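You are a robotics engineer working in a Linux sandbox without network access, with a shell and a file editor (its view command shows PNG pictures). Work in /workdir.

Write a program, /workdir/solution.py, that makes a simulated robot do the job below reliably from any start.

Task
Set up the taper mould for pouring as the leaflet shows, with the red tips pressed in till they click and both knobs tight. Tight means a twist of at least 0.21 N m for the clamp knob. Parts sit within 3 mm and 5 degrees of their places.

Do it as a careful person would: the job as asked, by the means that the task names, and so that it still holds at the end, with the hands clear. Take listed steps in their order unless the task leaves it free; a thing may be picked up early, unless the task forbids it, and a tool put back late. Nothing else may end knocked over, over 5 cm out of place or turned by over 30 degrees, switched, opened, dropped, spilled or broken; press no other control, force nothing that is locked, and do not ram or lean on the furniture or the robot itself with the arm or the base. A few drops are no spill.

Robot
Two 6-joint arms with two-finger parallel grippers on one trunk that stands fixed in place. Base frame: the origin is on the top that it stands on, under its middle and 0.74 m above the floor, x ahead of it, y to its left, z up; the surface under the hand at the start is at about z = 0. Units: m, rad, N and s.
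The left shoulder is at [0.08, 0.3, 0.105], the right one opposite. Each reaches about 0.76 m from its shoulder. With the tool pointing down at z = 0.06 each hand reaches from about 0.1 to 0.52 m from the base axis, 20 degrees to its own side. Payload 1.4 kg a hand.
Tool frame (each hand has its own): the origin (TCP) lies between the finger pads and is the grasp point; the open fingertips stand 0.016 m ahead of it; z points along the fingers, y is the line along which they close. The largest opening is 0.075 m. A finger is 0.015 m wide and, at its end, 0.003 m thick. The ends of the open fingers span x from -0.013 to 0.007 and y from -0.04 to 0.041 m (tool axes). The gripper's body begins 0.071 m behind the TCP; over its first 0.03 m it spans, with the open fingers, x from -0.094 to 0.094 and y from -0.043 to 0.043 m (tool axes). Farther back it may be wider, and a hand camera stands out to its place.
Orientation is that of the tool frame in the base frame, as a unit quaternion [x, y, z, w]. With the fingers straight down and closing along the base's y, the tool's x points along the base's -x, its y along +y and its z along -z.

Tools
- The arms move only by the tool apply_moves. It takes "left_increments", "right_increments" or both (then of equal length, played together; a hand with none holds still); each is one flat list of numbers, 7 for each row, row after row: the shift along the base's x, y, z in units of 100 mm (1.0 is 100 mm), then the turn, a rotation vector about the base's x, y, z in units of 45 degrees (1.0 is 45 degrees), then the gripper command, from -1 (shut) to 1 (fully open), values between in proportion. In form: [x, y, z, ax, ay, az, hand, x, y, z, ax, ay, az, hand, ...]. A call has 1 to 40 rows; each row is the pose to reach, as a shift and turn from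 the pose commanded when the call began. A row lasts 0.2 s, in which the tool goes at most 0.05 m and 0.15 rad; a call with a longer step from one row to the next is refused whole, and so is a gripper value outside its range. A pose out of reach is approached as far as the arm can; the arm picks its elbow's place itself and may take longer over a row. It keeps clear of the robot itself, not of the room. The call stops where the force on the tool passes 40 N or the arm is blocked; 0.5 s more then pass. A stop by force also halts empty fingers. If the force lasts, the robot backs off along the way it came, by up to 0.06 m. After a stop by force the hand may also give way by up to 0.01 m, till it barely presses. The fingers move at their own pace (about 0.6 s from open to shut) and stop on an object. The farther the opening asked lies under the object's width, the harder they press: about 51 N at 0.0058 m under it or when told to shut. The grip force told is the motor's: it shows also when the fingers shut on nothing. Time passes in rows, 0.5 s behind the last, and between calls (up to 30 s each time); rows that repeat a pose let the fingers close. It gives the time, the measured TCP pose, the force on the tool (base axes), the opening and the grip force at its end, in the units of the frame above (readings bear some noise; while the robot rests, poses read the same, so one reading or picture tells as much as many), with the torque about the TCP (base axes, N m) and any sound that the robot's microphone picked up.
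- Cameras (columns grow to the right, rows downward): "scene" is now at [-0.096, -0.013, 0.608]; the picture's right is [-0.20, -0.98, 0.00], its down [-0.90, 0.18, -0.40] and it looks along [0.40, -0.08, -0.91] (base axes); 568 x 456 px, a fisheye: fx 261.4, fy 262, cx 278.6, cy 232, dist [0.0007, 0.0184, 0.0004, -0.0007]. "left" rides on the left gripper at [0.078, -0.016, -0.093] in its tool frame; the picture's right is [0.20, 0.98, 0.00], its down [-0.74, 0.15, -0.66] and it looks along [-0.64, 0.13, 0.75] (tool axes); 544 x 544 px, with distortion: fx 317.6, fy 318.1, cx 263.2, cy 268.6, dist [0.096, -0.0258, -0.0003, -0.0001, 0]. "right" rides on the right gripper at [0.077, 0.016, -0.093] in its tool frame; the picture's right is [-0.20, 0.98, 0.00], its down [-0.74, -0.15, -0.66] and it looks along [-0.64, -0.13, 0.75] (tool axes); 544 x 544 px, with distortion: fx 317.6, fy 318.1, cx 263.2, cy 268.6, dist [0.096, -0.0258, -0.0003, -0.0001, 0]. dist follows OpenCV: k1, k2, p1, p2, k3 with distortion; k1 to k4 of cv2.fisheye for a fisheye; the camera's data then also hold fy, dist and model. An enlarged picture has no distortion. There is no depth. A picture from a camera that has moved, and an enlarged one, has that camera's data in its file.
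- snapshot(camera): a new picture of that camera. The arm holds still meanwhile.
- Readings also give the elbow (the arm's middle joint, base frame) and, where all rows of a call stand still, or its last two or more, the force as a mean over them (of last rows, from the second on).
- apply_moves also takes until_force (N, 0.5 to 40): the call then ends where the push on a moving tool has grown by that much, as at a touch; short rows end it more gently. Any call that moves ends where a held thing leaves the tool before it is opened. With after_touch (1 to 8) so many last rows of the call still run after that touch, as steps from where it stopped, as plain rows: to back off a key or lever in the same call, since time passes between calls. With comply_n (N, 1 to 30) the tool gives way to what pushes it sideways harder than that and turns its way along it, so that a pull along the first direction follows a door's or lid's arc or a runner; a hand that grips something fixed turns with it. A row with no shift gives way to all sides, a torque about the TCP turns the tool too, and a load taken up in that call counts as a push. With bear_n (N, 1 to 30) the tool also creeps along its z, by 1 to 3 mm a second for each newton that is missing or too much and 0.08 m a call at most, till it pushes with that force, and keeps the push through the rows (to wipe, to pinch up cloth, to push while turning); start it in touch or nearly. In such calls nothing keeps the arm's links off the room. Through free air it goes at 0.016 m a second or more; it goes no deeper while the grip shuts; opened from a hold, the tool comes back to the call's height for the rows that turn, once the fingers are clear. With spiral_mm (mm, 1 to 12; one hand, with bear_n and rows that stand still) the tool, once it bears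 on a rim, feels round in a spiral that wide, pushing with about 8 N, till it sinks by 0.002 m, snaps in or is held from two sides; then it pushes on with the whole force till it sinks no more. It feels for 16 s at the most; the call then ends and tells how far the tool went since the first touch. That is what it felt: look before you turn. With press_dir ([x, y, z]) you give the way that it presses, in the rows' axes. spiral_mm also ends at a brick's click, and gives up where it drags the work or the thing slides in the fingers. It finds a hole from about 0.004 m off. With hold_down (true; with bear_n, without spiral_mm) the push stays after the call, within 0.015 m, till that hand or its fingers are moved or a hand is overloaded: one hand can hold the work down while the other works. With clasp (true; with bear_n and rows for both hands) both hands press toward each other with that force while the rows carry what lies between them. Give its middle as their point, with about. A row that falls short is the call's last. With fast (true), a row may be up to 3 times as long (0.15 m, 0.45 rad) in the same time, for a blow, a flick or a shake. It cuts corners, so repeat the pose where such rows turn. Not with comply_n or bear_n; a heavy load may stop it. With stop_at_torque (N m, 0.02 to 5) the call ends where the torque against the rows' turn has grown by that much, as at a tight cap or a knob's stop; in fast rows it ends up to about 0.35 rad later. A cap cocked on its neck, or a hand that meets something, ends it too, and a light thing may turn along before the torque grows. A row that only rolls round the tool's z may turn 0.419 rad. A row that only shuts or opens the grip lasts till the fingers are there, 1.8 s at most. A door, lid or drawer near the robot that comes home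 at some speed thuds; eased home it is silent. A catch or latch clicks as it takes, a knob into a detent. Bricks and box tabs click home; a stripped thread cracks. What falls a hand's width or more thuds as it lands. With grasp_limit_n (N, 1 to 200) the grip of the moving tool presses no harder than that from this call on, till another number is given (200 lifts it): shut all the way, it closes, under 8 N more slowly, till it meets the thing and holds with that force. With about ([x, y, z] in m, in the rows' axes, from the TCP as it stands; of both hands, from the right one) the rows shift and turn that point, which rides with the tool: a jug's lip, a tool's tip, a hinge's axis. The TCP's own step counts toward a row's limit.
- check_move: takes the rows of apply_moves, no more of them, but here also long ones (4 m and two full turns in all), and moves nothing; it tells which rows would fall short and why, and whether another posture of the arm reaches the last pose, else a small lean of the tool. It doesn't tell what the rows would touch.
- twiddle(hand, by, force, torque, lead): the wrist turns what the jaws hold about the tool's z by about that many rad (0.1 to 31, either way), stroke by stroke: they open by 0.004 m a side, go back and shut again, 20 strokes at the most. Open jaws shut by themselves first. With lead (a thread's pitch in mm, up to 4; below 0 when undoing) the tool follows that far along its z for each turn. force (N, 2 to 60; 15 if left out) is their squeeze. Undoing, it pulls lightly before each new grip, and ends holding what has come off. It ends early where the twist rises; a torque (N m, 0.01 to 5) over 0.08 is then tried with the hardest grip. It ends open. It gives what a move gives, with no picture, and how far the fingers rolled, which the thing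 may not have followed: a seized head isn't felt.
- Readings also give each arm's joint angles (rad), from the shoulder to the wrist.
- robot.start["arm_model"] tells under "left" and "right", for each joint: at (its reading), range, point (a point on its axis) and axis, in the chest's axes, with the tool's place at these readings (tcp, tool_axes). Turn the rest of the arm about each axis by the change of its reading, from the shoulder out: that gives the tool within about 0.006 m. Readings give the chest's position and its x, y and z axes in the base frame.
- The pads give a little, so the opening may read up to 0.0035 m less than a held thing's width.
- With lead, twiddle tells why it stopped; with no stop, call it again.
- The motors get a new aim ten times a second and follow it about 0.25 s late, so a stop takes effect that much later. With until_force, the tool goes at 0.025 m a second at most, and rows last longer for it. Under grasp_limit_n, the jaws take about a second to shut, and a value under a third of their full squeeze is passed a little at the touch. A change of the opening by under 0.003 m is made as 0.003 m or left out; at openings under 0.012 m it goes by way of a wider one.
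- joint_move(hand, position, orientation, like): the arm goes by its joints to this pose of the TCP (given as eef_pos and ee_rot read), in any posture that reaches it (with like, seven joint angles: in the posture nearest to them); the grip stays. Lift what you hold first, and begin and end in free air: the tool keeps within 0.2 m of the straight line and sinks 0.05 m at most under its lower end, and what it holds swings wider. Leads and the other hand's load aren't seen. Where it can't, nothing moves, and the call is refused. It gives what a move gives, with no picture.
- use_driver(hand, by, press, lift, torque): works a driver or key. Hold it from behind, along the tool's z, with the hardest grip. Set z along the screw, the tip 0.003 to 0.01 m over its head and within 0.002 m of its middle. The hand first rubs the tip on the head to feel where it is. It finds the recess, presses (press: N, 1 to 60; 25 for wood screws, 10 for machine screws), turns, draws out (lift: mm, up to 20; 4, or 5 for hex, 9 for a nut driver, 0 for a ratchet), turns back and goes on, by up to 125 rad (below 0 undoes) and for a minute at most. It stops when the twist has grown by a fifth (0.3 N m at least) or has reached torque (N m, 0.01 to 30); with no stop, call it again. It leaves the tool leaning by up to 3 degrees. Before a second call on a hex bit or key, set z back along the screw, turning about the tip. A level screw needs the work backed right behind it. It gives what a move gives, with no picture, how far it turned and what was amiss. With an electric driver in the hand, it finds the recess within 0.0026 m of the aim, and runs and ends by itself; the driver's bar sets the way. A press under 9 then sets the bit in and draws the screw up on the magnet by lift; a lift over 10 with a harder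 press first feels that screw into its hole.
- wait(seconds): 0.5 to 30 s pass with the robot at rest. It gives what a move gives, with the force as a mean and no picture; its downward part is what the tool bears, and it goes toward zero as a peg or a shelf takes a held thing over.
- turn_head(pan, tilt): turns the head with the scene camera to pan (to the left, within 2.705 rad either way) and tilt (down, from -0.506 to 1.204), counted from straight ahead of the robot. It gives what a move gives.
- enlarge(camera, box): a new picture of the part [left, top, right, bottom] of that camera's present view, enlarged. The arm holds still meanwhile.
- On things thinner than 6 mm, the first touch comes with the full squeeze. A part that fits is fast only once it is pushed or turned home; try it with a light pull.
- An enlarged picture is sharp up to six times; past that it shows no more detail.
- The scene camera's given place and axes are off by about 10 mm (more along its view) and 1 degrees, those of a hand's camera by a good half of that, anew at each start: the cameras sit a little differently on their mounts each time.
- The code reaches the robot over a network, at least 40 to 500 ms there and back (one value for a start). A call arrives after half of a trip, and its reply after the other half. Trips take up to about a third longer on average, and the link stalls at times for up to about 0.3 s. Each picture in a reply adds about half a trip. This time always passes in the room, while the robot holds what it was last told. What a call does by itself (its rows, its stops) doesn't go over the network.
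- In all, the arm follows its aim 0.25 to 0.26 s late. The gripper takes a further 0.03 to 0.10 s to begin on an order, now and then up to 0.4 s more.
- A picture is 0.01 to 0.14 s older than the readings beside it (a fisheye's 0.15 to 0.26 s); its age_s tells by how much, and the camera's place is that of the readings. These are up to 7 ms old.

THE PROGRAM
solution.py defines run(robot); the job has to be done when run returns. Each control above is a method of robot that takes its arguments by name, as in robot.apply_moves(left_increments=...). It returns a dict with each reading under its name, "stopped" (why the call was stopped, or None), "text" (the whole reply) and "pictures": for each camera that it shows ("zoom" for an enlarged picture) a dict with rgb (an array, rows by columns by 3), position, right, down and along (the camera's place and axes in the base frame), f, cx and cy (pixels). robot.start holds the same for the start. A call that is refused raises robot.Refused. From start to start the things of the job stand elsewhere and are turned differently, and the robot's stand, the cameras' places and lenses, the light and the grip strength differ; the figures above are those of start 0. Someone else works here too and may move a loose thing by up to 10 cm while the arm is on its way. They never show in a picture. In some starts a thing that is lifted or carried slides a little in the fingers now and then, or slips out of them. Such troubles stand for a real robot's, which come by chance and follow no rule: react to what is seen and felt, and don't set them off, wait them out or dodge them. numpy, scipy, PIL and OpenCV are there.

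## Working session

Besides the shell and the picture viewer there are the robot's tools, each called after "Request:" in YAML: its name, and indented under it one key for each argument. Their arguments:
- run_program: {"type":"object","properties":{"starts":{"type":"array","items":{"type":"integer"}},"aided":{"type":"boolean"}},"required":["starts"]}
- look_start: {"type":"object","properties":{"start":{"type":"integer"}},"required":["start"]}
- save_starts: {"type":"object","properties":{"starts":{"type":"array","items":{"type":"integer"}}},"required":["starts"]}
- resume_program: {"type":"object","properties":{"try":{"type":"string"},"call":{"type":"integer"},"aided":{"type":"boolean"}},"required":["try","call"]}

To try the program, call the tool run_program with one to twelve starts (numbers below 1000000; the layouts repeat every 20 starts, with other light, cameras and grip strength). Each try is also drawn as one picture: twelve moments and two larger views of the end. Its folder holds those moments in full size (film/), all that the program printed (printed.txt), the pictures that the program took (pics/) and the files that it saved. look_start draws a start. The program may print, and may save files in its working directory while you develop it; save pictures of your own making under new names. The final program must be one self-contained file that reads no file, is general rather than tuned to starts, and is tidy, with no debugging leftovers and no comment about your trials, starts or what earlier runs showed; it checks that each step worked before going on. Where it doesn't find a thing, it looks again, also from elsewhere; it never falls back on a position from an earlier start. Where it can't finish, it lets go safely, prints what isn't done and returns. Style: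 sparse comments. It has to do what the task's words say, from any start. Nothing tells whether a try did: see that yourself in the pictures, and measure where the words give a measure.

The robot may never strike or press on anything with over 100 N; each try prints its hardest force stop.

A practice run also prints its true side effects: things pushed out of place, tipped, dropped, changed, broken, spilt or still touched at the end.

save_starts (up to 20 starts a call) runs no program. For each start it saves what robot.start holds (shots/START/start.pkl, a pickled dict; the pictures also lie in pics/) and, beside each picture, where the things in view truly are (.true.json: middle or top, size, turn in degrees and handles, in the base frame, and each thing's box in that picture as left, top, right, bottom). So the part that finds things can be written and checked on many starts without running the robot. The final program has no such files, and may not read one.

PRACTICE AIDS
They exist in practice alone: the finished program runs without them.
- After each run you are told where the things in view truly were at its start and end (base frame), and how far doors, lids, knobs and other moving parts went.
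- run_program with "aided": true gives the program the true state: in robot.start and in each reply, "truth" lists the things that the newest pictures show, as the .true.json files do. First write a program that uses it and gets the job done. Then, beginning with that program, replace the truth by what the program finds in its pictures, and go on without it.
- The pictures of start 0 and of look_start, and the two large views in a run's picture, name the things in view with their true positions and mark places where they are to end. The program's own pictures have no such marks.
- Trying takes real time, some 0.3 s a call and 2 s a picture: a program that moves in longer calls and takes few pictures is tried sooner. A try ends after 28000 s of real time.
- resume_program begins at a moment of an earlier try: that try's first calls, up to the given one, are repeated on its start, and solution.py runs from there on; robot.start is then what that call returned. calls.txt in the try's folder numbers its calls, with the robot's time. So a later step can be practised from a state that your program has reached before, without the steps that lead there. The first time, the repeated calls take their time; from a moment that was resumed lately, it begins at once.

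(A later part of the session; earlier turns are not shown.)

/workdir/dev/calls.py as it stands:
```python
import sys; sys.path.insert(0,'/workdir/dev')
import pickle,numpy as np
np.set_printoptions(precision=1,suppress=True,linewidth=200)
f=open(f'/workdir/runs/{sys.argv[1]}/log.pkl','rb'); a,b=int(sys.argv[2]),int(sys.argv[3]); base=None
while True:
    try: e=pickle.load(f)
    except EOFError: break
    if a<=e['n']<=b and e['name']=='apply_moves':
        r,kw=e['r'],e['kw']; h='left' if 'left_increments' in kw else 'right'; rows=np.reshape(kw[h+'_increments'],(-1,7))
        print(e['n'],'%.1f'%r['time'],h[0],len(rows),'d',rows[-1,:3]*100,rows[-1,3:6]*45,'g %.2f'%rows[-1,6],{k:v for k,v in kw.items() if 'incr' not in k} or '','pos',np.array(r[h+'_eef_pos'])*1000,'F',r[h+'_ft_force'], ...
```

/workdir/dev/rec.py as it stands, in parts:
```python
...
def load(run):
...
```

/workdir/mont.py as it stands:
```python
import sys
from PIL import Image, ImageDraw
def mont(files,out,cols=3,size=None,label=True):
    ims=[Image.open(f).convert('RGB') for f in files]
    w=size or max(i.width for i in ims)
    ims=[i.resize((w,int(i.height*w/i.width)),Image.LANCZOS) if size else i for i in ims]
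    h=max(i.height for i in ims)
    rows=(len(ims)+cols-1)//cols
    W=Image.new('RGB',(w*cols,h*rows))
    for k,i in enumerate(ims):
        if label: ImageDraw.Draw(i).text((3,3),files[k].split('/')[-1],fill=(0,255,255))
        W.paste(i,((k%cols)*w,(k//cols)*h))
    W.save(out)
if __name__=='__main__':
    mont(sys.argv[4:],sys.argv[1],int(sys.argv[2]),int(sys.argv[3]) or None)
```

```bash
cd /workdir; grep -v "see#" runs/027_start38/notes.txt | cut -c1-200 | sed -n 25,120p; python3 dev/calls.py 027_start38 60 232
```

```text
[69 69s]     tip [-24.5 490.5  12. ] yaw 0.0 tilt 0.0 sd [1.8 1.2 0.1]
[69 69s]     brace [397.6 -27.2  16.5] yaw 90.3 tilt 0.0 sd [2.7 2.6 0.1] true [395. -32.  17.] -90.0 0
[69 69s]     tube [276.7 349.5  59.7] yaw 87.6 tilt 0.0 sd [1.9 1.1 0.2] true [278. 346.  60.] -93.0 0
[69 69s]     tube [278.8 397.4  59.6] yaw 87.6 tilt 0.0 sd [1.9 1.3 0.2] true [281. 394.  60.] -93.0 0
[69 69s]     tube [280.8 445.4  59.6] yaw 87.6 tilt 0.0 sd [1.9 1.6 0.1] true [283. 441.  60.] -93.0 0
[69 69s]     tube [282.9 493.3  59.6] yaw 87.6 tilt 0.0 sd [1.9 1.9 0.2] true [286. 489.  60.] -93.0 0
[69 69s]     tube [284.9 541.3  59.5] yaw 87.6 tilt 0.0 sd [1.9 2.2 0.2] true [288. 537.  60.] -93.0 0
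[69 69s]     trough [393.7 379.   14. ] yaw 88.8 tilt 0.1 sd [2.7 1.2 0.1] true [396. 374.  14.] -92.0 0
[69 69s]     knob [ 139.8 -113.6   12.5] yaw 2.0 tilt 0.0 sd [3.2 1.1 0.1]
[69 69s]     knob [ 92.  134.1  12.5] yaw 0.5 tilt 0.0 sd [1.4 1.  0.1]
[69 69s]     bridge [279.5 132.6   6. ] yaw 93.2 tilt 0.0 sd [1.8 1.5 0.1] true [278. 129.   6.] -87.0 0
[69 69s]     pin [ 304.4 -186.3   85. ] yaw 94.7 tilt 0.0 sd [1.8 3.9 0.2] true [ 301. -193.   85.] -63.0 2
[69 69s]     pin [ 300.8 -141.4   85. ] yaw 94.7 tilt 0.0 sd [1.8 3.6 0.2] true [ 296. -151.   85.] -73.0 2
[69 69s]     pin [297.1 -96.6  85. ] yaw 94.7 tilt 0.0 sd [1.8 3.2 0.1] true [ 294. -103.   85.] -81.0 2
[69 69s]     pin [293.4 -51.7  85. ] yaw 94.7 tilt 0.0 sd [1.8 2.9 0.2] true [290. -59.  85.] -83.0 2
[69 69s]     pin [289.8  -6.9  85. ] yaw 94.7 tilt 0.0 sd [1.8 2.6 0.2]
[69 69s] travel left tries 0 cost 21 rows 21 hit 0.0
[70 76s] travel right tries 0 cost 18 rows 18 hit 0.0
[73 80s] travel right tries 0 cost 22 rows 22 hit 0.0
[76 86s] travel right tries 0 cost 32 rows 32 hit 0.0
[79 94s] travel right tries 0 cost 15 rows 15 hit 0.0
[82 98s] travel right tries 0 cost 11 rows 7 hit 0.0
[85 101s] travel right tries 2 cost 27 rows 23 hit 0.0
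[88 108s] travel right tries 2 cost 16 rows 16 hit 0.0
[91 112s] calibrated right [-3.14 -0.16  0.89  5.79 -0.68 -2.7 ] [ 86.29  17.92 -86.61]
[91 112s]     base [194.  137.4  69.1] yaw -90.8 tilt 0.1 sd [0.8 0.7 0.1] true [197. 136.  68.] 90.0 0
[91 112s] ==== PLAN tip left cost 3.3 lean 10 -0.08
[91 112s] travel right tries 0 cost 18 rows 18 hit 0.0
[92 118s] travel left tries 0 cost 17 rows 17 hit 0.0
[94 123s]     tip [189.7 608.5  13.5] yaw 0.0 tilt 0.7 sd [1.4 1.4 1.1] true [203. 611.  12.] 90.0 0
[96 125s] at grip [-0.27  0.87  0.22]
[97 128s] shut 26.3 24.1
[99 129s] in hand [-0.35  0.26  0.51] [-0.06  0.31 -0.28] gap 26.3 true [0.202, 0.611, 0.02] [0.008, 0.032] 1
[99 129s] travel left tries 0 cost 20 rows 17 hit 0.0
[104 135s] hover [ 1.9  3.7 17.3] [ 0.2 -0.1  0.1] F [0.4, -0.2, 0.9] Mz -0.03 gap 26.3  true [0.202, 0.217, 0.037] [0.024, 0.049] 2
[105 138s]   lower 0 [-0.2  0.1  8.3] [-0.1  0.3 -0.2] F [0.9, -0.1, 2.2] Mz 0.0 gap 30.1  true [0.199, 0.218, 0.028] [0.015, 0.04] 2
[106 140s]   lower 1 [ 0.4 -0.9  6.6] [-0.3  0.  -0.3] F [-1.1, 0.4, 12.0] Mz -0.02 gap 30.1  true [0.198, 0.217, 0.026] [0.014, 0.039] 1
[107 141s]   lower 8 [ 0.9 -1.8  5. ] [-0.5 -0.2 -0.1] F [-0.8, -1.2, 12.2] Mz 0.05 gap 30.1  true [0.197, 0.216, 0.024] [0.012, 0.037] 1
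[108 142s]   lower 10 [ 0.7 -2.   4.4] [-0.7 -0.1 -0.1] F [-0.3, -0.6, 14.7] Mz -0.04 gap 30.1  true [0.197, 0.216, 0.024] [0.011, 0.036] 1
[109 144s]   lower 12 [ 1.1 -1.9  1.3] [-0.6 -0.2 -0.2] F [-0.5, 0.2, 14.0] Mz 0.0 gap 30.1 ['heard: snap'] true [0.197, 0.216, 0.021] [0.008, 0.033] 1
[113 145s] down [ 0.2 -0.1  1. ] [ 2.5 -1.3 -0. ] F [-0.1, 0.0, 1.2] Mz 0.05 gap 30.1  true [0.197, 0.216, 0.021] [0.008, 0.033] 1
[116 148s] released [-0.3 -0.5  0.9] [ 2.5 -1.  -0. ] F [0.8, 0.9, -2.0] Mz -0.04 gap 39.1  true [0.197, 0.216, 0.021] [0.008, 0.033] 1
[116 148s] SEATED tip 
[116 148s] ==== PLAN tip left cost 3.9 lean 20 -0.04
[116 148s] travel left tries 0 cost 31 rows 21 hit 0.0
[118 154s]     tip [460.1 572.5  12. ] yaw 0.0 tilt 0.0 sd [1.1 1.3 0.1]
[120 156s] again [-2.32 -0.77 -6.25]
[122 158s] at grip [-1.54 -0.35 -4.01]
[123 161s] shut 25.9 27.1
[123 161s] !!!! TROUBLE the tip is not gripped
[126 164s] travel left tries 0 cost 15 rows 15 hit 0.0
[140 168s] ==== PLAN tip left cost 4.0 lean 20 -0.04
[140 168s] travel left tries 0 cost 15 rows 15 hit 0.0
[142 174s]     tip [459.7 572.1  12. ] yaw -0.0 tilt 0.0 sd [1.  1.2 0.1]
[144 176s] again [-2.13  0.77 -3.55]
[146 179s] at grip [ 0.2  -1.24 -0.48]
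[147 180s] shut 26.5 21.4
[149 182s] in hand [-1.3   0.11  0.76] [0.03 0.33 0.09] gap 25.7
[149 182s] travel left tries 1 cost 28 rows 24 hit 0.0
[154 190s] hover [-1.3  0.8 13.9] [ 0.3  0.5 -0.3] F [0.5, 0.1, 0.7] Mz 0.04 gap 28.1 
[155 192s]   lower 0 [-0.7  0.5  5.4] [-0.   0.5 -0.1] F [0.4, -0.7, 5.8] Mz 0.02 gap 29.5 
[156 193s]   lower 2 [1.1 0.8 2.9] [ 0.1  0.1 -0. ] F [-1.1, 0.7, 12.5] Mz -0.03 gap 29.5 
[157 194s]   lower 6 [1.2 0.8 2.7] [-0.1 -0.2  0.2] F [-2.1, 0.7, 12.2] Mz 0.01 gap 29.5 
[158 195s]   lower 9 [1.5 0.8 2.8] [-0.1 -0.2  0.2] F [-2.2, 1.1, 12.2] Mz -0.02 gap 29.5 
[159 196s]   lower 11 [1.8 0.9 2.8] [-0.1 -0.3  0.2] F [-2.0, 0.5, 11.1] Mz -0.01 gap 29.5 
[160 196s]   lower 14 [1.9 1.1 2.8] [-0.1 -0.3  0.2] F [-2.1, 1.5, 12.6] Mz -0.02 gap 29.5 
[161 197s]   lower 17 [2.  1.3 2.9] [-0.1 -0.4  0.2] F [-1.7, 0.7, 10.7] Mz 0.02 gap 29.5 
[162 198s]   lower 20 [1.9 1.7 3. ] [-0.1 -0.4  0.3] F [-2.3, 1.6, 11.9] Mz -0.02 gap 29.5 
[163 199s]   lower 23 [2.  1.9 3.2] [-0.  -0.4  0.4] F [-1.8, 0.4, 12.9] Mz -0.01 gap 29.5 
[164 200s]   lower 26 [2.2 2.1 3.3] [-0.  -0.5  0.4] F [-2.2, 0.7, 11.1] Mz -0.03 gap 29.5 
[165 200s]   lower 29 [2.4 2.3 3.5] [ 0.  -0.5  0.4] F [-1.2, 0.7, 12.7] Mz -0.03 gap 29.5 
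[166 201s]   lower 31 [2.6 2.5 3.6] [ 0.1 -0.5  0.4] F [-1.7, 0.1, 11.9] Mz -0.01 gap 29.5 
[168 210s] felt [2.6 4.3 3.1] [-0.7  0.   2.5] F [-3.3, 3.3, 0.7] Mz 0.06 gap 29.3 
[169 212s]   lower 0 [3.  3.8 3.1] [-0.4 -0.2  2.5] F [-4.1, 6.3, 5.2] Mz 0.05 gap 29.3 
[170 213s]   lower 4 [2.8 4.1 3.2] [-0.5 -0.3  2.5] F [-4.1, 4.1, 4.9] Mz 0.05 gap 29.3 
[171 215s]   lower 7 [3.3 3.6 3.3] [-0.5 -0.3  2.4] F [-4.1, 3.9, 3.8] Mz 0.04 gap 29.3 
[172 216s]   lower 10 [3.1 3.7 3.4] [-0.6 -0.3  2.4] F [-3.1, 5.0, 5.2] Mz 0.09 gap 29.3 
[173 218s]   lower 13 [3.2 3.5 3.3] [-0.5 -0.3  2.3] F [-2.4, 2.5, 6.1] Mz 0.06 gap 29.3 
[174 220s]   lower 16 [3.6 3.1 3.4] [-0.6 -0.4  2.1] F [-2.2, 3.2, 6.8] Mz 0.08 gap 29.3 
[175 221s]   lower 18 [3.6 3.2 3.4] [-0.6 -0.5  2.2] F [-2.6, 2.8, 8.2] Mz 0.08 gap 29.3 
[176 223s]   lower 21 [3.9 3.1 3.5] [-0.4 -0.5  2.1] F [-2.9, 2.4, 9.4] Mz 0.09 gap 29.3 
[177 224s]   lower 24 [3.7 3.3 3.4] [-0.2 -0.7  1.8] F [-1.4, 1.3, 11.5] Mz 0.09 gap 29.3 
[178 226s]   lower 27 [3.8 3.1 3.4] [-0.2 -0.7  1.5] F [-2.2, 1.1, 9.8] Mz 0.11 gap 29.3 
[179 227s]   lower 30 [4.3 2.9 3.6] [-0.2 -0.8  1.4] F [-1.0, 1.4, 9.2] Mz 0.07 gap 29.3 
[180 228s]   lower 33 [4.6 2.7 3.7] [-0.2 -0.8  1.3] F [-0.6, 1.4, 9.8] Mz 0.03 gap 29.3 
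[184 230s] down [2.7 1.7 1.7] [-2.1  1.7  3.2] F [-6.4, 10.1, -2.1] Mz -0.1 gap 29.3 
[188 234s] released [1.2 1.1 3.7] [-2.4  1.9  3.2] F [-0.5, -0.5, -2.5] Mz 0.02 gap 39.4 
[188 234s] !!!! TROUBLE the tip is not right down
[188 234s] travel left tries 0 cost 12 rows 12 hit 0.0
[200 238s] ==== PLAN tip left cost 3.9 lean 0 -0.04
[200 238s] travel left tries 0 cost 19 rows 19 hit 0.0
[202 245s]     tip [192.2 172.7  24.3] yaw -96.9 tilt 3.2 sd [0.6 0.5 0.4] true [197. 216.  21.] 20.0 1
[204 249s] again [-54.32  18.57 -31.66]
[206 254s] at grip [-49.99  16.61 -29.96]
[207 257s] shut 0.0 0.1
[207 257s] !!!! TROUBLE the tip is not gripped
61 61.1 l 6 d [ 39.4 108.7 -17.1] [-13.7  -0.1 -30.3] g 1.00  pos [212.8 223.6 101.5] F [0.7, -1.4, 0.8] M [0.02, -0.01, 0.0] gap 75.1 0.0 
64 65.2 l 16 d [-77.8 -80.   13.5] [12.8  7.9 89.2] g 1.00  pos [133.4 145.9 117.2] F [-1.1, -0.1, 0.4] M [0.03, 0.02, 0.02] gap 75.1 0.1 
67 69.4 l 16 d [-47.9 321.   13. ] [ 14.   29.8 -14. ] g 1.00  pos [ 85.8 465.9 129.9] F [-0.9, -0.3, 0.5] M [-0.05, 0.01, 0.01] gap 75.1 0.1 
70 75.5 l 24 d [ 208.7 -176.3  443.3] [ -43.5 -140.9   11.2] g 1.00  pos [299.  292.4 562.9] F [0.5, -1.0, -3.1] M [0.02, -0.01, 0.08] gap 75.1 0.1 
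71 80.1 r 19 d [-130.1  216.1 -453.3] [-62.3  63.7  73. ] g 1.00  pos [178.1 -85.2 100.8] F [1.2, 0.8, 0.9] M [-0.03, 0.03, -0.01] gap 75.1 0.2 
74 86.0 r 24 d [ 15.8 257.   62.1] [ -25.5   73.8 -116.2] g 1.00  pos [195.3 171.6 166.9] F [0.2, 0.7, 0.6] M [-0.06, 0.04, 0.0] gap 75.1 0.0 
77 94.0 r 33 d [ 30.7 -19.7 -25.7] [ -14.8   17.4 -132. ] g 1.00  pos [225.3 151.7 137.6] F [0.7, -1.3, -0.2] M [0.05, 0.02, -0.04] gap 75.1 0.0 
80 98.2 r 16 d [-84.5  31.1 -36.9] [ 30.9  32.5 -99.7] g 1.00  pos [142.  181.3 100.8] F [-0.2, -2.9, -1.3] M [0.0, -0.04, 0.01] gap 75.1 0.0 
83 101.0 r 9 d [ -36.5 -192.6   35.7] [ -0.3   1.9 -15.4] g 1.00  pos [101.2  -8.9 133. ] F [-0.6, 3.0, 2.3] M [-0.07, 0.07, 0.02] gap 75.1 0.1 
86 107.6 r 25 d [ -3.7 174.8 -35.9] [  1.3   4.6 -44.6] g 1.00  pos [ 98.  167.3 105.2] F [0.4, 1.0, 2.2] M [-0.01, 0.0, -0.05] gap 75.1 0.0 
89 112.4 r 17 d [  78.1 -204.9   39.8] [ -3.9 -10.3  75. ] g 1.00  pos [174.6 -37.3 137.2] F [0.2, 0.5, 1.9] M [0.01, 0.02, 0.0] gap 75.1 0.1 
92 118.0 r 20 d [ 111.1 -250.3  449.7] [ 81.  -69.1 -62.6] g 1.00  pos [ 290.1 -289.3  584.1] F [0.6, 1.3, -0.3] M [-0.03, 0.02, -0.05] gap 75.1 0.0 
93 122.7 l 20 d [ -88.3  322.3 -505.6] [-50.1  94.9  43.7] g 0.25  pos [208.2 612.7  71.6] F [-0.2, 0.2, 1.1] M [-0.03, 0.02, 0.01] gap 47.0 0.1 
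95 125.3 l 9 d [-14.1   1.6 -34.1] [0.4 0.1 0.2] g 0.25  pos [193.4 615.   36.3] F [0.4, 0.0, 0.0] M [-0.04, 0.04, -0.02] gap 47.0 0.0 
97 127.5 l 2 d [0. 0. 0.] [0. 0. 0.] g -1.00 {'grasp_limit_n': 28} pos [193.3 614.9  36.1] F [0.6, 1.5, 2.8] M [0.0, 0.06, 0.02] gap 26.3 24.1 
98 128.6 l 3 d [ 1.6  3.5 21.4] [ 1.2 -0.5 -0.1] g -1.00  pos [193.8 614.9  44.9] F [0.3, -0.2, -1.0] M [0.03, 0.02, 0.06] gap 26.3 24.2 
100 133.4 l 19 d [   5.7 -404.3    6.5] [ -1.7   1.5 -70.3] g -1.00  pos [199.4 212.3  61.1] F [0.8, -0.3, 1.5] M [-0.01, 0.02, -0.03] gap 26.3 24.6 
101 134.8 l 4 d [ 2.   3.3 -4.6] [ 0.1 -0.   0.5] g -1.00  pos [201.9 214.6  57.4] F [0.4, -0.2, 0.9] M [0.0, 0.03, -0.03] gap 26.3 24.2 
105 137.5 l 6 d [ -4.2  -1.3 -10.4] [ 0.1  0.2 -0.4] g -1.00  pos [198.  214.6  48.6] F [0.9, -0.1, 2.2] M [0.09, 0.03, 0.0] gap 30.1 31.0 
106 139.7 l 8 d [ -1.6   1.  -11.3] [0.3 0.5 0. ] g -1.00  pos [197.2 213.9  46.5] F [-1.1, 0.4, 12.0] M [0.09, -0.04, -0.02] gap 30.1 30.6 
107 141.0 l 4 d [-5.7  5.3 -1.4] [1.2 1.5 0.3] g -1.00  pos [196.  213.9  44.4] F [-0.8, -1.2, 12.2] M [-0.01, 0.01, 0.05] gap 30.1 29.8 
108 142.4 l 4 d [-1.7  1.3 -3.2] [0.3 0.4 0. ] g -1.00  pos [196.  214.   43.8] F [-0.3, -0.6, 14.7] M [0.0, 0.03, -0.04] gap 30.1 29.5 
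109 143.8 l 4 d [-2.8  1.2 -3.1] [ 0.4  0.6 -0.2] g -1.00  pos [195.8 213.8  40.3] F [-0.5, 0.2, 14.0] M [-0.03, 0.03, 0.0] gap 30.1 29.9 
110 144.8 l 2 d [ 12.5 -10.6  16.5] [-3.  -2.8 -0.2] g -1.00  pos [196.3 213.4  41.1] F [-0.1, 0.0, 1.2] M [-0.08, 0.02, 0.05] gap 30.1 30.2 
114 146.3 l 1 d [0. 0. 0.] [0. 0. 0.] g 0.04  pos [196.5 213.6  41.2] F [1.2, -1.1, 0.4] M [-0.05, 0.05, -0.02] gap 39.1 0.0 
115 148.3 l 7 d [-5.5  0.8 37.7] [-0.1 -0.5 -0. ] g 0.04  pos [191.7 214.9  75.6] F [0.8, 0.9, -2.0] M [-0.04, -0.05, -0.04] gap 39.1 0.1 
117 154.1 l 23 d [262.4 355.5  -8.9] [  2.9 -10.8  39.9] g 0.25  pos [456.4 570.6  65.2] F [3.2, 2.1, 0.8] M [-0.04, 0.07, 0.01] gap 47.0 0.1 
119 156.2 l 7 d [  4.5   8.5 -40.1] [-0.3  0.8 -0.4] g 0.25  pos [460.6 579.4  39.5] F [0.4, -0.2, 0.7] M [-0.01, 0.02, 0.03] gap 47.0 0.0 
121 158.1 l 6 d [-0.7  1.4 -2.9] [-0.2  0.3  0.1] g 0.25  pos [460. 580.  37.] F [1.5, -0.5, 2.2] M [-0.04, -0.01, 0.05] gap 47.0 0.1 
123 160.6 l 2 d [0. 0. 0.] [0. 0. 0.] g -1.00 {'grasp_limit_n': 28} pos [458.6 579.5  32.9] F [-0.7, -0.4, 0.0] M [0.0, 0.0, -0.01] gap 25.9 27.1 
124 161.4 l 1 d [-0.  -1.4  4.1] [ 0.3 -0.2 -0.1] g -1.00  pos [459.2 578.8  33.2] F [1.3, 1.6, 1.1] M [-0.02, -0.01, -0.02] gap 25.7 26.4 
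125 162.4 l 1 d [0. 0. 0.] [0. 0. 0.] g 0.01  pos [459.1 578.3  31.7] F [2.0, 1.2, 0.3] M [-0.01, 0.0, 0.01] gap 37.8 0.0 
126 164.3 l 7 d [-10.8  -3.7  39.5] [ 0.4 -0.6  0.1] g 0.01  pos [448.6 572.   60.4] F [0.0, 0.1, -0.5] M [-0.03, -0.05, -0.02] gap 37.8 0.1 
127 168.4 l 17 d [-151.4 -271.8  491.9] [ 23.6 -89.5 -23.3] g 0.01  pos [296.5 303.6 562.6] F [-0.7, 1.6, 1.2] M [-0.02, 0.05, 0.02] gap 37.8 0.0 
141 174.5 l 17 d [ 153.5  272.6 -494.9] [-23.9  89.1  23.3] g 0.25  pos [449.2 574.5  60.9] F [3.5, 2.4, 0.9] M [-0.03, 0.06, 0.03] gap 46.8 0.0 
143 176.4 l 6 d [ 10.9   2.1 -39.9] [-0.5  1.2 -0.5] g 0.25  pos [461.  579.7  36.9] F [-2.0, -1.6, 0.8] M [-0.05, 0.02, -0.01] gap 46.8 0.1 
145 178.6 l 7 d [ 1.4 -1.4 -1.1] [0.1 0.1 0. ] g 0.25  pos [461.  577.3  33.3] F [-1.6, 0.4, 0.1] M [-0.03, 0.03, 0.0] gap 46.8 0.0 
147 180.5 l 2 d [0. 0. 0.] [0. 0. 0.] g -1.00 {'grasp_limit_n': 28} pos [462.7 578.1  32.5] F [-0.9, -1.3, 1.1] M [0.01, -0.01, -0.01] gap 26.5 21.4 
148 181.7 l 3 d [ 4.7  2.  28.5] [ 1.3 -1.7 -0.1] g -1.00  pos [464.3 577.5  43.2] F [-0.5, 0.9, -1.5] M [0.0, -0.01, -0.03] gap 25.7 25.9 
150 188.0 l 25 d [-265.2 -404.5    8.9] [  1.3   1.6 -99.8] g -1.00  pos [200.8 172.3  66.2] F [0.8, -1.1, 1.3] M [0.0, 0.06, 0.05] gap 25.7 25.4 
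151 189.7 l 5 d [ -2.4   0.2 -10.5] [ 1.2  1.1 -0.6] g -1.00  pos [199.2 173.2  56.6] F [0.5, 0.1, 0.7] M [0.03, 0.03, 0.04] gap 28.1 34.4 
155 191.8 l 6 d [ -2.9  -1.8 -12.7] [-0.5  1.2  0.4] g -1.00  pos [198.8 172.2  48. ] F [0.4, -0.7, 5.8] M [0.13, 0.05, 0.02] gap 29.5 29.9 
156 193.4 l 5 d [-1.7  3.5 -8.5] [0.7 0.6 0.4] g -1.00  pos [198.8 171.   45.1] F [-1.1, 0.7, 12.5] M [0.04, 0.07, -0.03] gap 29.5 29.3 
157 194.2 l 4 d [-5.7  6.3 -3.7] [ 1.6  1.3 -0.4] g -1.00  pos [198.9 171.2  45. ] F [-2.1, 0.7, 12.2] M [0.09, 0.09, 0.01] gap 29.5 29.5 
158 195.0 l 4 d [-3.5  4.4 -3.3] [1.1 0.7 0. ] g -1.00  pos [198.9 171.2  45. ] F [-2.2, 1.1, 12.2] M [0.07, 0.08, -0.02] gap 29.5 29.5 
159 195.7 l 4 d [-3.7  4.5 -2.8] [1.1 0.6 0. ] g -1.00  pos [198.9 171.2  44.9] F [-2.0, 0.5, 11.1] M [0.11, 0.09, -0.01] gap 29.5 30.0 
160 196.5 l 4 d [-4.   3.7 -2.2] [ 0.7  0.6 -0.1] g -1.00  pos [198.9 171.2  44.9] F [-2.1, 1.5, 12.6] M [0.08, 0.1, -0.02] gap 29.5 30.1 
161 197.3 l 4 d [-4.3  3.9 -2.7] [ 0.9  0.8 -0.1] g -1.00  pos [198.9 171.2  44.9] F [-1.7, 0.7, 10.7] M [0.09, 0.05, 0.02] gap 29.5 28.7 
162 198.1 l 4 d [-4.8  4.1 -3.2] [ 1.1  1.  -0.2] g -1.00  pos [198.9 171.2  44.9] F [-2.3, 1.6, 11.9] M [0.09, 0.06, -0.02] gap 29.5 29.6 
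163 198.8 l 4 d [-4.8  4.3 -3. ] [ 1.1  1.  -0.1] g -1.00  pos [198.9 171.2  44.9] F [-1.8, 0.4, 12.9] M [0.11, 0.03, -0.01] gap 29.5 29.3 
164 199.6 l 4 d [-4.6  4.7 -2.8] [1.1 1.  0. ] g -1.00  pos [198.9 171.2  44.9] F [-2.2, 0.7, 11.1] M [0.08, 0.08, -0.03] gap 29.5 29.2 
165 200.3 l 4 d [-4.6  4.7 -2.6] [1.1 1.  0. ] g -1.00  pos [198.9 171.2  44.9] F [-1.2, 0.7, 12.7] M [0.09, 0.06, -0.03] gap 29.5 29.1 
166 201.1 l 4 d [-4.7  4.7 -2.4] [1.1 1.  0. ] g -1.00  pos [198.9 171.2  44.9] F [-1.7, 0.1, 11.9] M [0.13, 0.07, -0.01] gap 29.5 29.1 
167 202.5 l 4 d [ 50.9 -52.1  42.2] [-12.5 -10.7   0.7] g -1.00  pos [201.6 168.7  45.7] F [-6.5, 9.0, -0.8] M [0.14, 0.15, -0.1] gap 29.5 29.4 
168 210.5 l 37 d [-6.6  7.9 -5.6] [ 1.3  1.  -0.3] g -1.00  pos [202.4 168.9  45.9] F [-3.3, 3.3, 0.7] M [0.21, 0.16, 0.06] gap 29.3 28.8 
169 211.6 l 3 d [ 3.3 -6.2 -1.5] [-1.2 -1.2 -0.7] g -1.00  pos [201.8 168.3  45.9] F [-4.1, 6.3, 5.2] M [0.23, 0.17, 0.05] gap 29.3 28.9 
170 213.2 l 5 d [-6.2  6.4 -4.2] [1.6 1.5 0.1] g -1.00  pos [201.9 168.8  45.8] F [-4.1, 4.1, 4.9] M [0.23, 0.16, 0.05] gap 29.3 29.2 
171 214.8 l 5 d [-4.3  4.4 -3.9] [1.1 1.  0. ] g -1.00  pos [201.3 168.5  45.7] F [-4.1, 3.9, 3.8] M [0.16, 0.16, 0.04] gap 29.3 28.8 
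172 216.3 l 5 d [-4.2  4.3 -3.8] [1.1 1.  0. ] g -1.00  pos [201.2 169.   45.6] F [-3.1, 5.0, 5.2] M [0.19, 0.13, 0.09] gap 29.3 29.0 
173 217.9 l 5 d [-4.3  4.4 -3.6] [1.1 1.  0. ] g -1.00  pos [200.9 169.   45.5] F [-2.4, 2.5, 6.1] M [0.16, 0.13, 0.06] gap 29.3 28.9 
174 219.5 l 5 d [-4.2  4.3 -3.4] [1.1 1.  0. ] g -1.00  pos [200.4 168.9  45.4] F [-2.2, 3.2, 6.8] M [0.16, 0.1, 0.08] gap 29.3 29.2 
175 221.1 l 5 d [-4.2  4.7 -3.3] [1.2 1.  0. ] g -1.00  pos [200.2 169.2  45.3] F [-2.6, 2.8, 8.2] M [0.16, 0.07, 0.08] gap 29.3 28.6 
176 222.6 l 5 d [-4.1  5.  -3.1] [1.2 0.9 0. ] g -1.00  pos [199.9 169.3  45.2] F [-2.9, 2.4, 9.4] M [0.12, 0.12, 0.09] gap 29.3 28.6 
177 224.2 l 5 d [-4.4  4.6 -2.9] [1.1 1.  0. ] g -1.00  pos [199.8 169.7  45. ] F [-1.4, 1.3, 11.5] M [0.07, 0.08, 0.09] gap 29.3 28.5 
178 225.8 l 5 d [-4.   4.9 -2.8] [1.2 0.9 0. ] g -1.00  pos [199.7 169.9  44.8] F [-2.2, 1.1, 9.8] M [0.11, 0.1, 0.11] gap 29.3 28.7 
179 227.3 l 5 d [-4.5  4.6 -2.6] [1.1 1.  0. ] g -1.00  pos [199.2 169.7  44.9] F [-1.0, 1.4, 9.2] M [0.09, 0.03, 0.07] gap 29.3 29.1 
180 228.5 l 5 d [-4.7  4.8 -2.3] [ 1.1  1.  -0. ] g -1.00  pos [199.  169.6  44.8] F [-0.6, 1.4, 9.8] M [0.04, 0.08, 0.03] gap 29.3 28.8 
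181 230.0 l 5 d [ 52.8 -56.   43. ] [-13.  -10.9   1.6] g -1.00  pos [202.6 167.2  45.6] F [-6.4, 10.1, -2.1] M [0.16, 0.1, -0.1] gap 29.3 28.2 
185 231.4 l 1 d [0. 0. 0.] [0. 0. 0.] g 0.04  pos [246.8 122.3  73.5] F [0.6, 0.3, 0.4] M [0.06, 0.05, 0.04] gap 39.4 0.0 
186 233.6 l 8 d [ 37.7 -27.4  61.8] [-10.2  -9.6   1.6] g 0.04  pos [283.8  91.3 133.6] F [-0.5, -0.5, -2.5] M [-0.02, -0.05, 0.02] gap 39.4 0.0 
189 237.8 l 16 d [ 51.4 168.2 460.9] [-49.3 -68.2  53.3] g 0.04  pos [342.9 257.8 590.8] F [0.6, 1.1, -0.7] M [0.0, 0.01, -0.01] gap 39.4 0.1 
201 244.9 l 23 d [ -93.3 -135.2 -488.6] [ 64.1 104.2 -42.8] g 0.25  pos [244.1 127.7 109.8] F [-0.6, 3.0, -2.2] M [0.0, -0.03, -0.04] gap 47.3 0.3 
203 249.3 l 18 d [ -3.8   0.1 -38.3] [-0.2  0.6 -1.4] g 0.25  pos [240.1 125.   75.3] F [0.7, 0.1, 1.3] M [0.02, 0.03, 0.04] gap 47.3 0.1 
205 254.2 l 21 d [-2.5  4.4 -2.5] [1.8 0.5 0.5] g 0.25  pos [236.6 128.5  73.4] F [0.7, 0.7, 1.7] M [0.0, 0.04, -0.02] gap 47.3 0.2 
207 257.3 l 2 d [0. 0. 0.] [0. 0. 0.] g -1.00 {'grasp_limit_n': 28} pos [236.9 129.2  71.9] F [-0.1, -0.3, 0.3] M [0.03, 0.04, -0.02] gap 0.0 0.1 
208 258.2 l 2 d [ 38.1 -39.6  27.6] [-8.6 -7.8 -0.1] g -1.00  pos [271.5  94.7  94.5] F [-1.9, 2.6, -1.8] M [0.01, -0.02, 0.01] gap 0.0 0.0 
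209 259.0 l 1 d [0. 0. 0.] [0. 0. 0.] g -0.68  pos [271.2  94.   94.9] F [-0.5, 0.5, -0.4] M [0.04, 0.02, 0.0] gap 12.1 0.1 
210 261.2 l 8 d [ 27.6 -27.2  59.9] [-8.6 -8.1  0.1] g -0.68  pos [303.4  61.2 151.6] F [0.1, 0.5, -0.6] M [-0.04, -0.01, 0.0] gap 12.1 0.2 
211 265.5 l 17 d [ 39.  194.8 430.4] [-57.1 -80.2  45.7] g -0.68  pos [346.6 253.2 580.9] F [0.1, 1.5, -0.6] M [0.03, 0.04, -0.07] gap 12.1 0.0 
223 272.4 l 22 d [-103.5 -129.4 -478.4] [ 64.9 103.3 -44.1] g 0.25  pos [241.  128.5 110.1] F [-0.7, 1.0, -0.8] M [-0.01, -0.06, 0.01] gap 47.0 0.0 
225 276.7 l 18 d [ -2.3  -0.6 -37.9] [-0.4 -0.4  0.3] g 0.25  pos [236.8 127.6  74.2] F [-0.4, -0.1, 0.4] M [0.02, 0.02, -0.01] gap 47.0 0.1 
227 281.4 l 20 d [-1.3  4.4 -2.5] [ 1.3  0.6 -0.9] g 0.25  pos [234.5 131.1  72.5] F [0.0, 0.2, 0.1] M [-0.03, 0.02, -0.02] gap 47.0 0.1 
229 284.5 l 2 d [0. 0. 0.] [0. 0. 0.] g -1.00 {'grasp_limit_n': 28} pos [235.2 130.8  71.2] F [-0.6, 0.3, 0.1] M [0.01, 0.0, -0.02] gap 0.0 11.5 
230 285.4 l 2 d [ 36.1 -38.7  27.3] [-8.6 -7.2  0.3] g -1.00  pos [268.2  96.9  94.3] F [-1.6, 1.5, -1.2] M [0.02, 0.0, 0.03] gap 0.0 11.4 
231 286.4 l 1 d [0. 0. 0.] [0. 0. 0.] g -0.68  pos [268.3  96.8  94.4] F [-0.7, 1.3, -1.2] M [0.04, 0.03, -0.02] gap 12.1 0.0 
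232 288.6 l 8 d [ 28.9 -25.1  60.8] [-8.4 -7.6  0.5] g -0.68  pos [298.8  67.2 150.2] F [-0.9, 0.1, -1.6] M [-0.03, 0.03, 0.02] gap 12.1 0.1 
```

```bash
cd /workdir; python3 - <<'E'
import pickle
f=open('runs/027_start38/log.pkl','rb')
while True:
    try: e=pickle.load(f)
    except EOFError: break
    if e['n'] in (156,158,167): print(e['n'], e['r']['text'], list(e['r'].keys()),'\n')
E
grep -n "see#" runs/027_start20/notes.txt | sed -n 36,62p | cut -c1-170
```

```text
156 time: 193.4
left_eef_pos: [0.1988, 0.171, 0.0451]
left_ee_rot: [0.57, 0.802, -0.097, 0.148]
left_ft_force: [-1.1, 0.7, 12.5]
left_mean force: [-0.7, 0.91, 12.57]
left_moment: [0.04, 0.07, -0.03]
left_finger_gap: 0.0295
left_grip_force: 29.3
left_joint angles: [0.716, -0.456, 0.0, 2.487, 0.789, 1.408, -0.492]
left_elbow: [-0.012, 0.3629, 0.3421]
right_eef_pos: [0.2901, -0.2901, 0.5843]
right_ee_rot: [0.002, 0.512, 0.035, 0.858]
right_ft_force: [-0.1, 0.3, -0.3]
right_mean force: [0.3, 0.25, 0.17]
right_moment: [-0.03, 0.05, 0.0]
right_finger_gap: 0.0751
right_grip_force: 0.0
right_joint angles: [0.031, -0.709, 0.0, 1.585, 0.199, 1.569, 0.047]
right_elbow: [-0.092, -0.3048, 0.305]
left joints allow a turn about the tool's z of: [1.571, 0.0]
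chest position: [0.0001, 0.0, 0.1048]
chest axes: [[1.0, 0.0, 0.0001], [0.0, 1.0, 0.0001], [-0.0001, -0.0001, 1.0]]
head pan, tilt: [0.002, 1.1] ['stopped', 'text', 'time', 'left_eef_pos', 'left_ee_rot', 'left_ft_force', 'left_mean force', 'left_moment', 'left_finger_gap', 'left_grip_force', 'left_joint angles', 'left_elbow', 'right_eef_pos', 'right_ee_rot', 'right_ft_force', 'right_mean force', 'right_moment', 'right_finger_gap', 'right_grip_force', 'right_joint angles', 'right_elbow', "left joints allow a turn about the tool's z of", 'chest position', 'chest axes', 'head pan, tilt', 'truth', 'pictures'] 

158 time: 195.0
left_eef_pos: [0.1989, 0.1712, 0.045]
left_ee_rot: [0.568, 0.803, -0.099, 0.148]
left_ft_force: [-2.2, 1.1, 12.2]
left_moment: [0.07, 0.08, -0.02]
left_finger_gap: 0.0295
left_grip_force: 29.5
left_joint angles: [0.712, -0.454, 0.0, 2.489, 0.789, 1.405, -0.494]
left_elbow: [-0.0129, 0.363, 0.3421]
left hand out of reach, approached as far as the arm can: row 1 (row 1: the arm would meet the robot's body; short by 0.006 m and 0.017 rad)
right_eef_pos: [0.2901, -0.2901, 0.5843]
right_ee_rot: [0.003, 0.512, 0.034, 0.858]
right_ft_force: [-0.1, 0.7, 0.4]
right_moment: [-0.07, 0.04, 0.0]
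right_finger_gap: 0.0751
right_grip_force: 0.1
right_joint angles: [0.031, -0.709, 0.0, 1.585, 0.199, 1.569, 0.047]
right_elbow: [-0.092, -0.3048, 0.305]
left joints allow a turn about the tool's z of: [1.571, 0.0]
chest position: [0.0001, 0.0, 0.1048]
chest axes: [[1.0, 0.0, 0.0001], [0.0, 1.0, 0.0001], [-0.0001, -0.0001, 1.0]]
head pan, tilt: [0.002, 1.1] ['stopped', 'text', 'time', 'left_eef_pos', 'left_ee_rot', 'left_ft_force', 'left_moment', 'left_finger_gap', 'left_grip_force', 'left_joint angles', 'left_elbow', 'left hand out of reach, approached as far as the arm can', 'right_eef_pos', 'right_ee_rot', 'right_ft_force', 'right_moment', 'right_finger_gap', 'right_grip_force', 'right_joint angles', 'right_elbow', "left joints allow a turn about the tool's z of", 'chest position', 'chest axes', 'head pan, tilt', 'truth', 'pictures'] 

167 time: 202.5
left_eef_pos: [0.2016, 0.1687, 0.0457]
left_ee_rot: [0.557, 0.812, -0.098, 0.146]
left_ft_force: [-6.5, 9.0, -0.8]
left_moment: [0.14, 0.15, -0.1]
left_finger_gap: 0.0295
left_grip_force: 29.4
left_joint angles: [0.71, -0.429, 0.0, 2.471, 0.785, 1.408, -0.468]
left_elbow: [-0.008, 0.3581, 0.3449]
right_eef_pos: [0.2901, -0.29, 0.5843]
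right_ee_rot: [0.003, 0.512, 0.034, 0.858]
right_ft_force: [0.0, 1.2, 0.4]
right_moment: [-0.04, 0.02, 0.0]
right_finger_gap: 0.0751
right_grip_force: 0.1
right_joint angles: [0.031, -0.709, 0.0, 1.585, 0.199, 1.569, 0.047]
right_elbow: [-0.092, -0.3048, 0.305]
left joints allow a turn about the tool's z of: [1.571, -2.793]
chest position: [0.0001, 0.0, 0.1048]
chest axes: [[1.0, 0.0, 0.0], [0.0, 1.0, 0.0], [0.0, 0.0, 1.0]]
head pan, tilt: [0.002, 1.1] ['stopped', 'text', 'time', 'left_eef_pos', 'left_ee_rot', 'left_ft_force', 'left_moment', 'left_finger_gap', 'left_grip_force', 'left_joint angles', 'left_elbow', 'right_eef_pos', 'right_ee_rot', 'right_ft_force', 'right_moment', 'right_finger_gap', 'right_grip_force', 'right_joint angles', 'right_elbow', "left joints allow a turn about the tool's z of", 'chest position', 'chest axes', 'head pan, tilt', 'truth', 'pictures'] 

77:[61 100s]   see#36 scene base n=373 shown=0.90 share=0.97 chi=0 [-0. -0.  0.] [ 0. -0. -0.]
78:[62 100s]   see#37 right base n=374 shown=0.91 share=0.93 chi=8 [-0.9 -2.  -1.1] [-0.3 -0.1  0.2]
84:[65 113s]   see#38 left tip n=58 shown=1.00 share=0.61 chi=11 [-8.   2.4 -2.3] [-0.1  0.8 -0.3]
86:[67 116s]   see#39 left tip n=58 shown=1.00 share=0.65 chi=6 [-0.3  0.8 -1.2] [-0.   0.2  0. ]
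88:[69 119s]   see#40 left tip n=58 shown=1.00 share=0.74 chi=1 [-0.1  0.2 -0.1] [ 0. -0.  0.]
91:[72 123s]   see#41 left tip n=41 shown=0.71 share=0.79 chi=4 [ 2.5  3.  -0.4] [ 0.6 -0.4  0. ]
94:[75 132s]   see#42 left base n=178 shown=0.45 share=0.47 chi=22 [1.2 2.8 5.8] [ 0.3 -0.6  0.1]
95:[75 132s]   see#43 left tip n=52 shown=0.88 share=0.56 chi=6 [ 0.1 -0.  -0.3] [-0.1  0.3  0. ]
96:[76 132s]   see#44 left tip n=52 shown=0.88 share=0.54 chi=0 [-0. -0.  0.] [-0.  0. -0.]
97:[77 132s]   see#45 scene base n=169 shown=0.41 share=0.95 chi=1 [ 0.  -0.  -0.1] [-0. -0. -0.]
117:[98 181s]   see#46 left base n=173 shown=0.44 share=0.54 chi=5 [0.5 0.2 1.2] [-0.1 -0.1  0. ]
118:[98 181s]   see#47 left tip n=37 shown=0.64 share=0.09 chi=1 [ 0.1 -0.1 -0.5] [-0. -0. -0.]
119:[98 181s]   see#48 left tip n=51 shown=0.88 share=0.47 chi=3 [-1.   1.2  6.2] [ 1.5 -0.1  0.1]
120:[99 181s]   see#49 left tip n=46 shown=0.78 share=0.05 chi=0 [-0.  -0.   0.1] [-0.  0. -0.]
121:[99 181s]   see#50 left tip n=52 shown=0.90 share=0.42 chi=3 [-2.  -1.6  6.9] [1.  0.2 0. ]
122:[100 181s]   see#51 scene base n=176 shown=0.43 share=0.95 chi=0 [ 0. -0. -0.] [ 0. -0.  0.]
124:[102 186s]   see#52 left base n=198 shown=0.50 share=0.48 chi=2 [0.3 0.3 0.5] [ 0.1 -0.  -0. ]
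125:[102 186s]   see#53 left tip n=50 shown=0.86 share=0.25 chi=12 [-0.3  0.4  2.4] [-0.1 -0.   0. ]
126:[102 186s]   see#54 left tip n=34 shown=0.81 share=0.87 chi=7 [-3.2 -2.7  4.8] [-6.9  5.3  0. ]
127:[103 186s]   see#55 left base n=60 shown=0.15 share=0.28 chi=1 [0.  0.  0.1] [ 0.  0. -0.]
128:[103 186s]   see#56 left tip n=36 shown=0.86 share=0.65 chi=1 [-0.2 -0.4  0. ] [-0. -0. -0.]
129:[104 186s]   see#57 scene base n=203 shown=0.49 share=0.94 chi=0 [ 0. -0. -0.] [ 0. -0.  0.]
149:[123 235s]   see#58 left base n=164 shown=0.42 share=0.62 chi=12 [0.4 0.8 2.2] [-0.  0. -0.]
150:[123 235s]   see#59 left tip n=34 shown=0.81 share=0.92 chi=2 [ 0.1  0.2 -0. ] [-0.5  0.4 -0. ]
151:[124 235s]   see#60 left base n=47 shown=0.12 share=0.60 chi=1 [-0. -0.  0.] [-0.  0. -0.]
152:[124 235s]   see#61 left tip n=35 shown=0.83 share=0.58 chi=0 [-0.1 -0.1  0. ] [ 0.1 -0.1  0. ]
153:[125 235s]   see#62 scene base n=141 shown=0.34 share=0.92 chi=1 [ 0.  0. -0.] [ 0. -0. -0.]
```

```bash
cd /workdir; python3 mont.py /tmp/m.png 3 540 runs/027_start20/see00{38,40,41,42,44,45}.jpg
```

```text
(no output)
```

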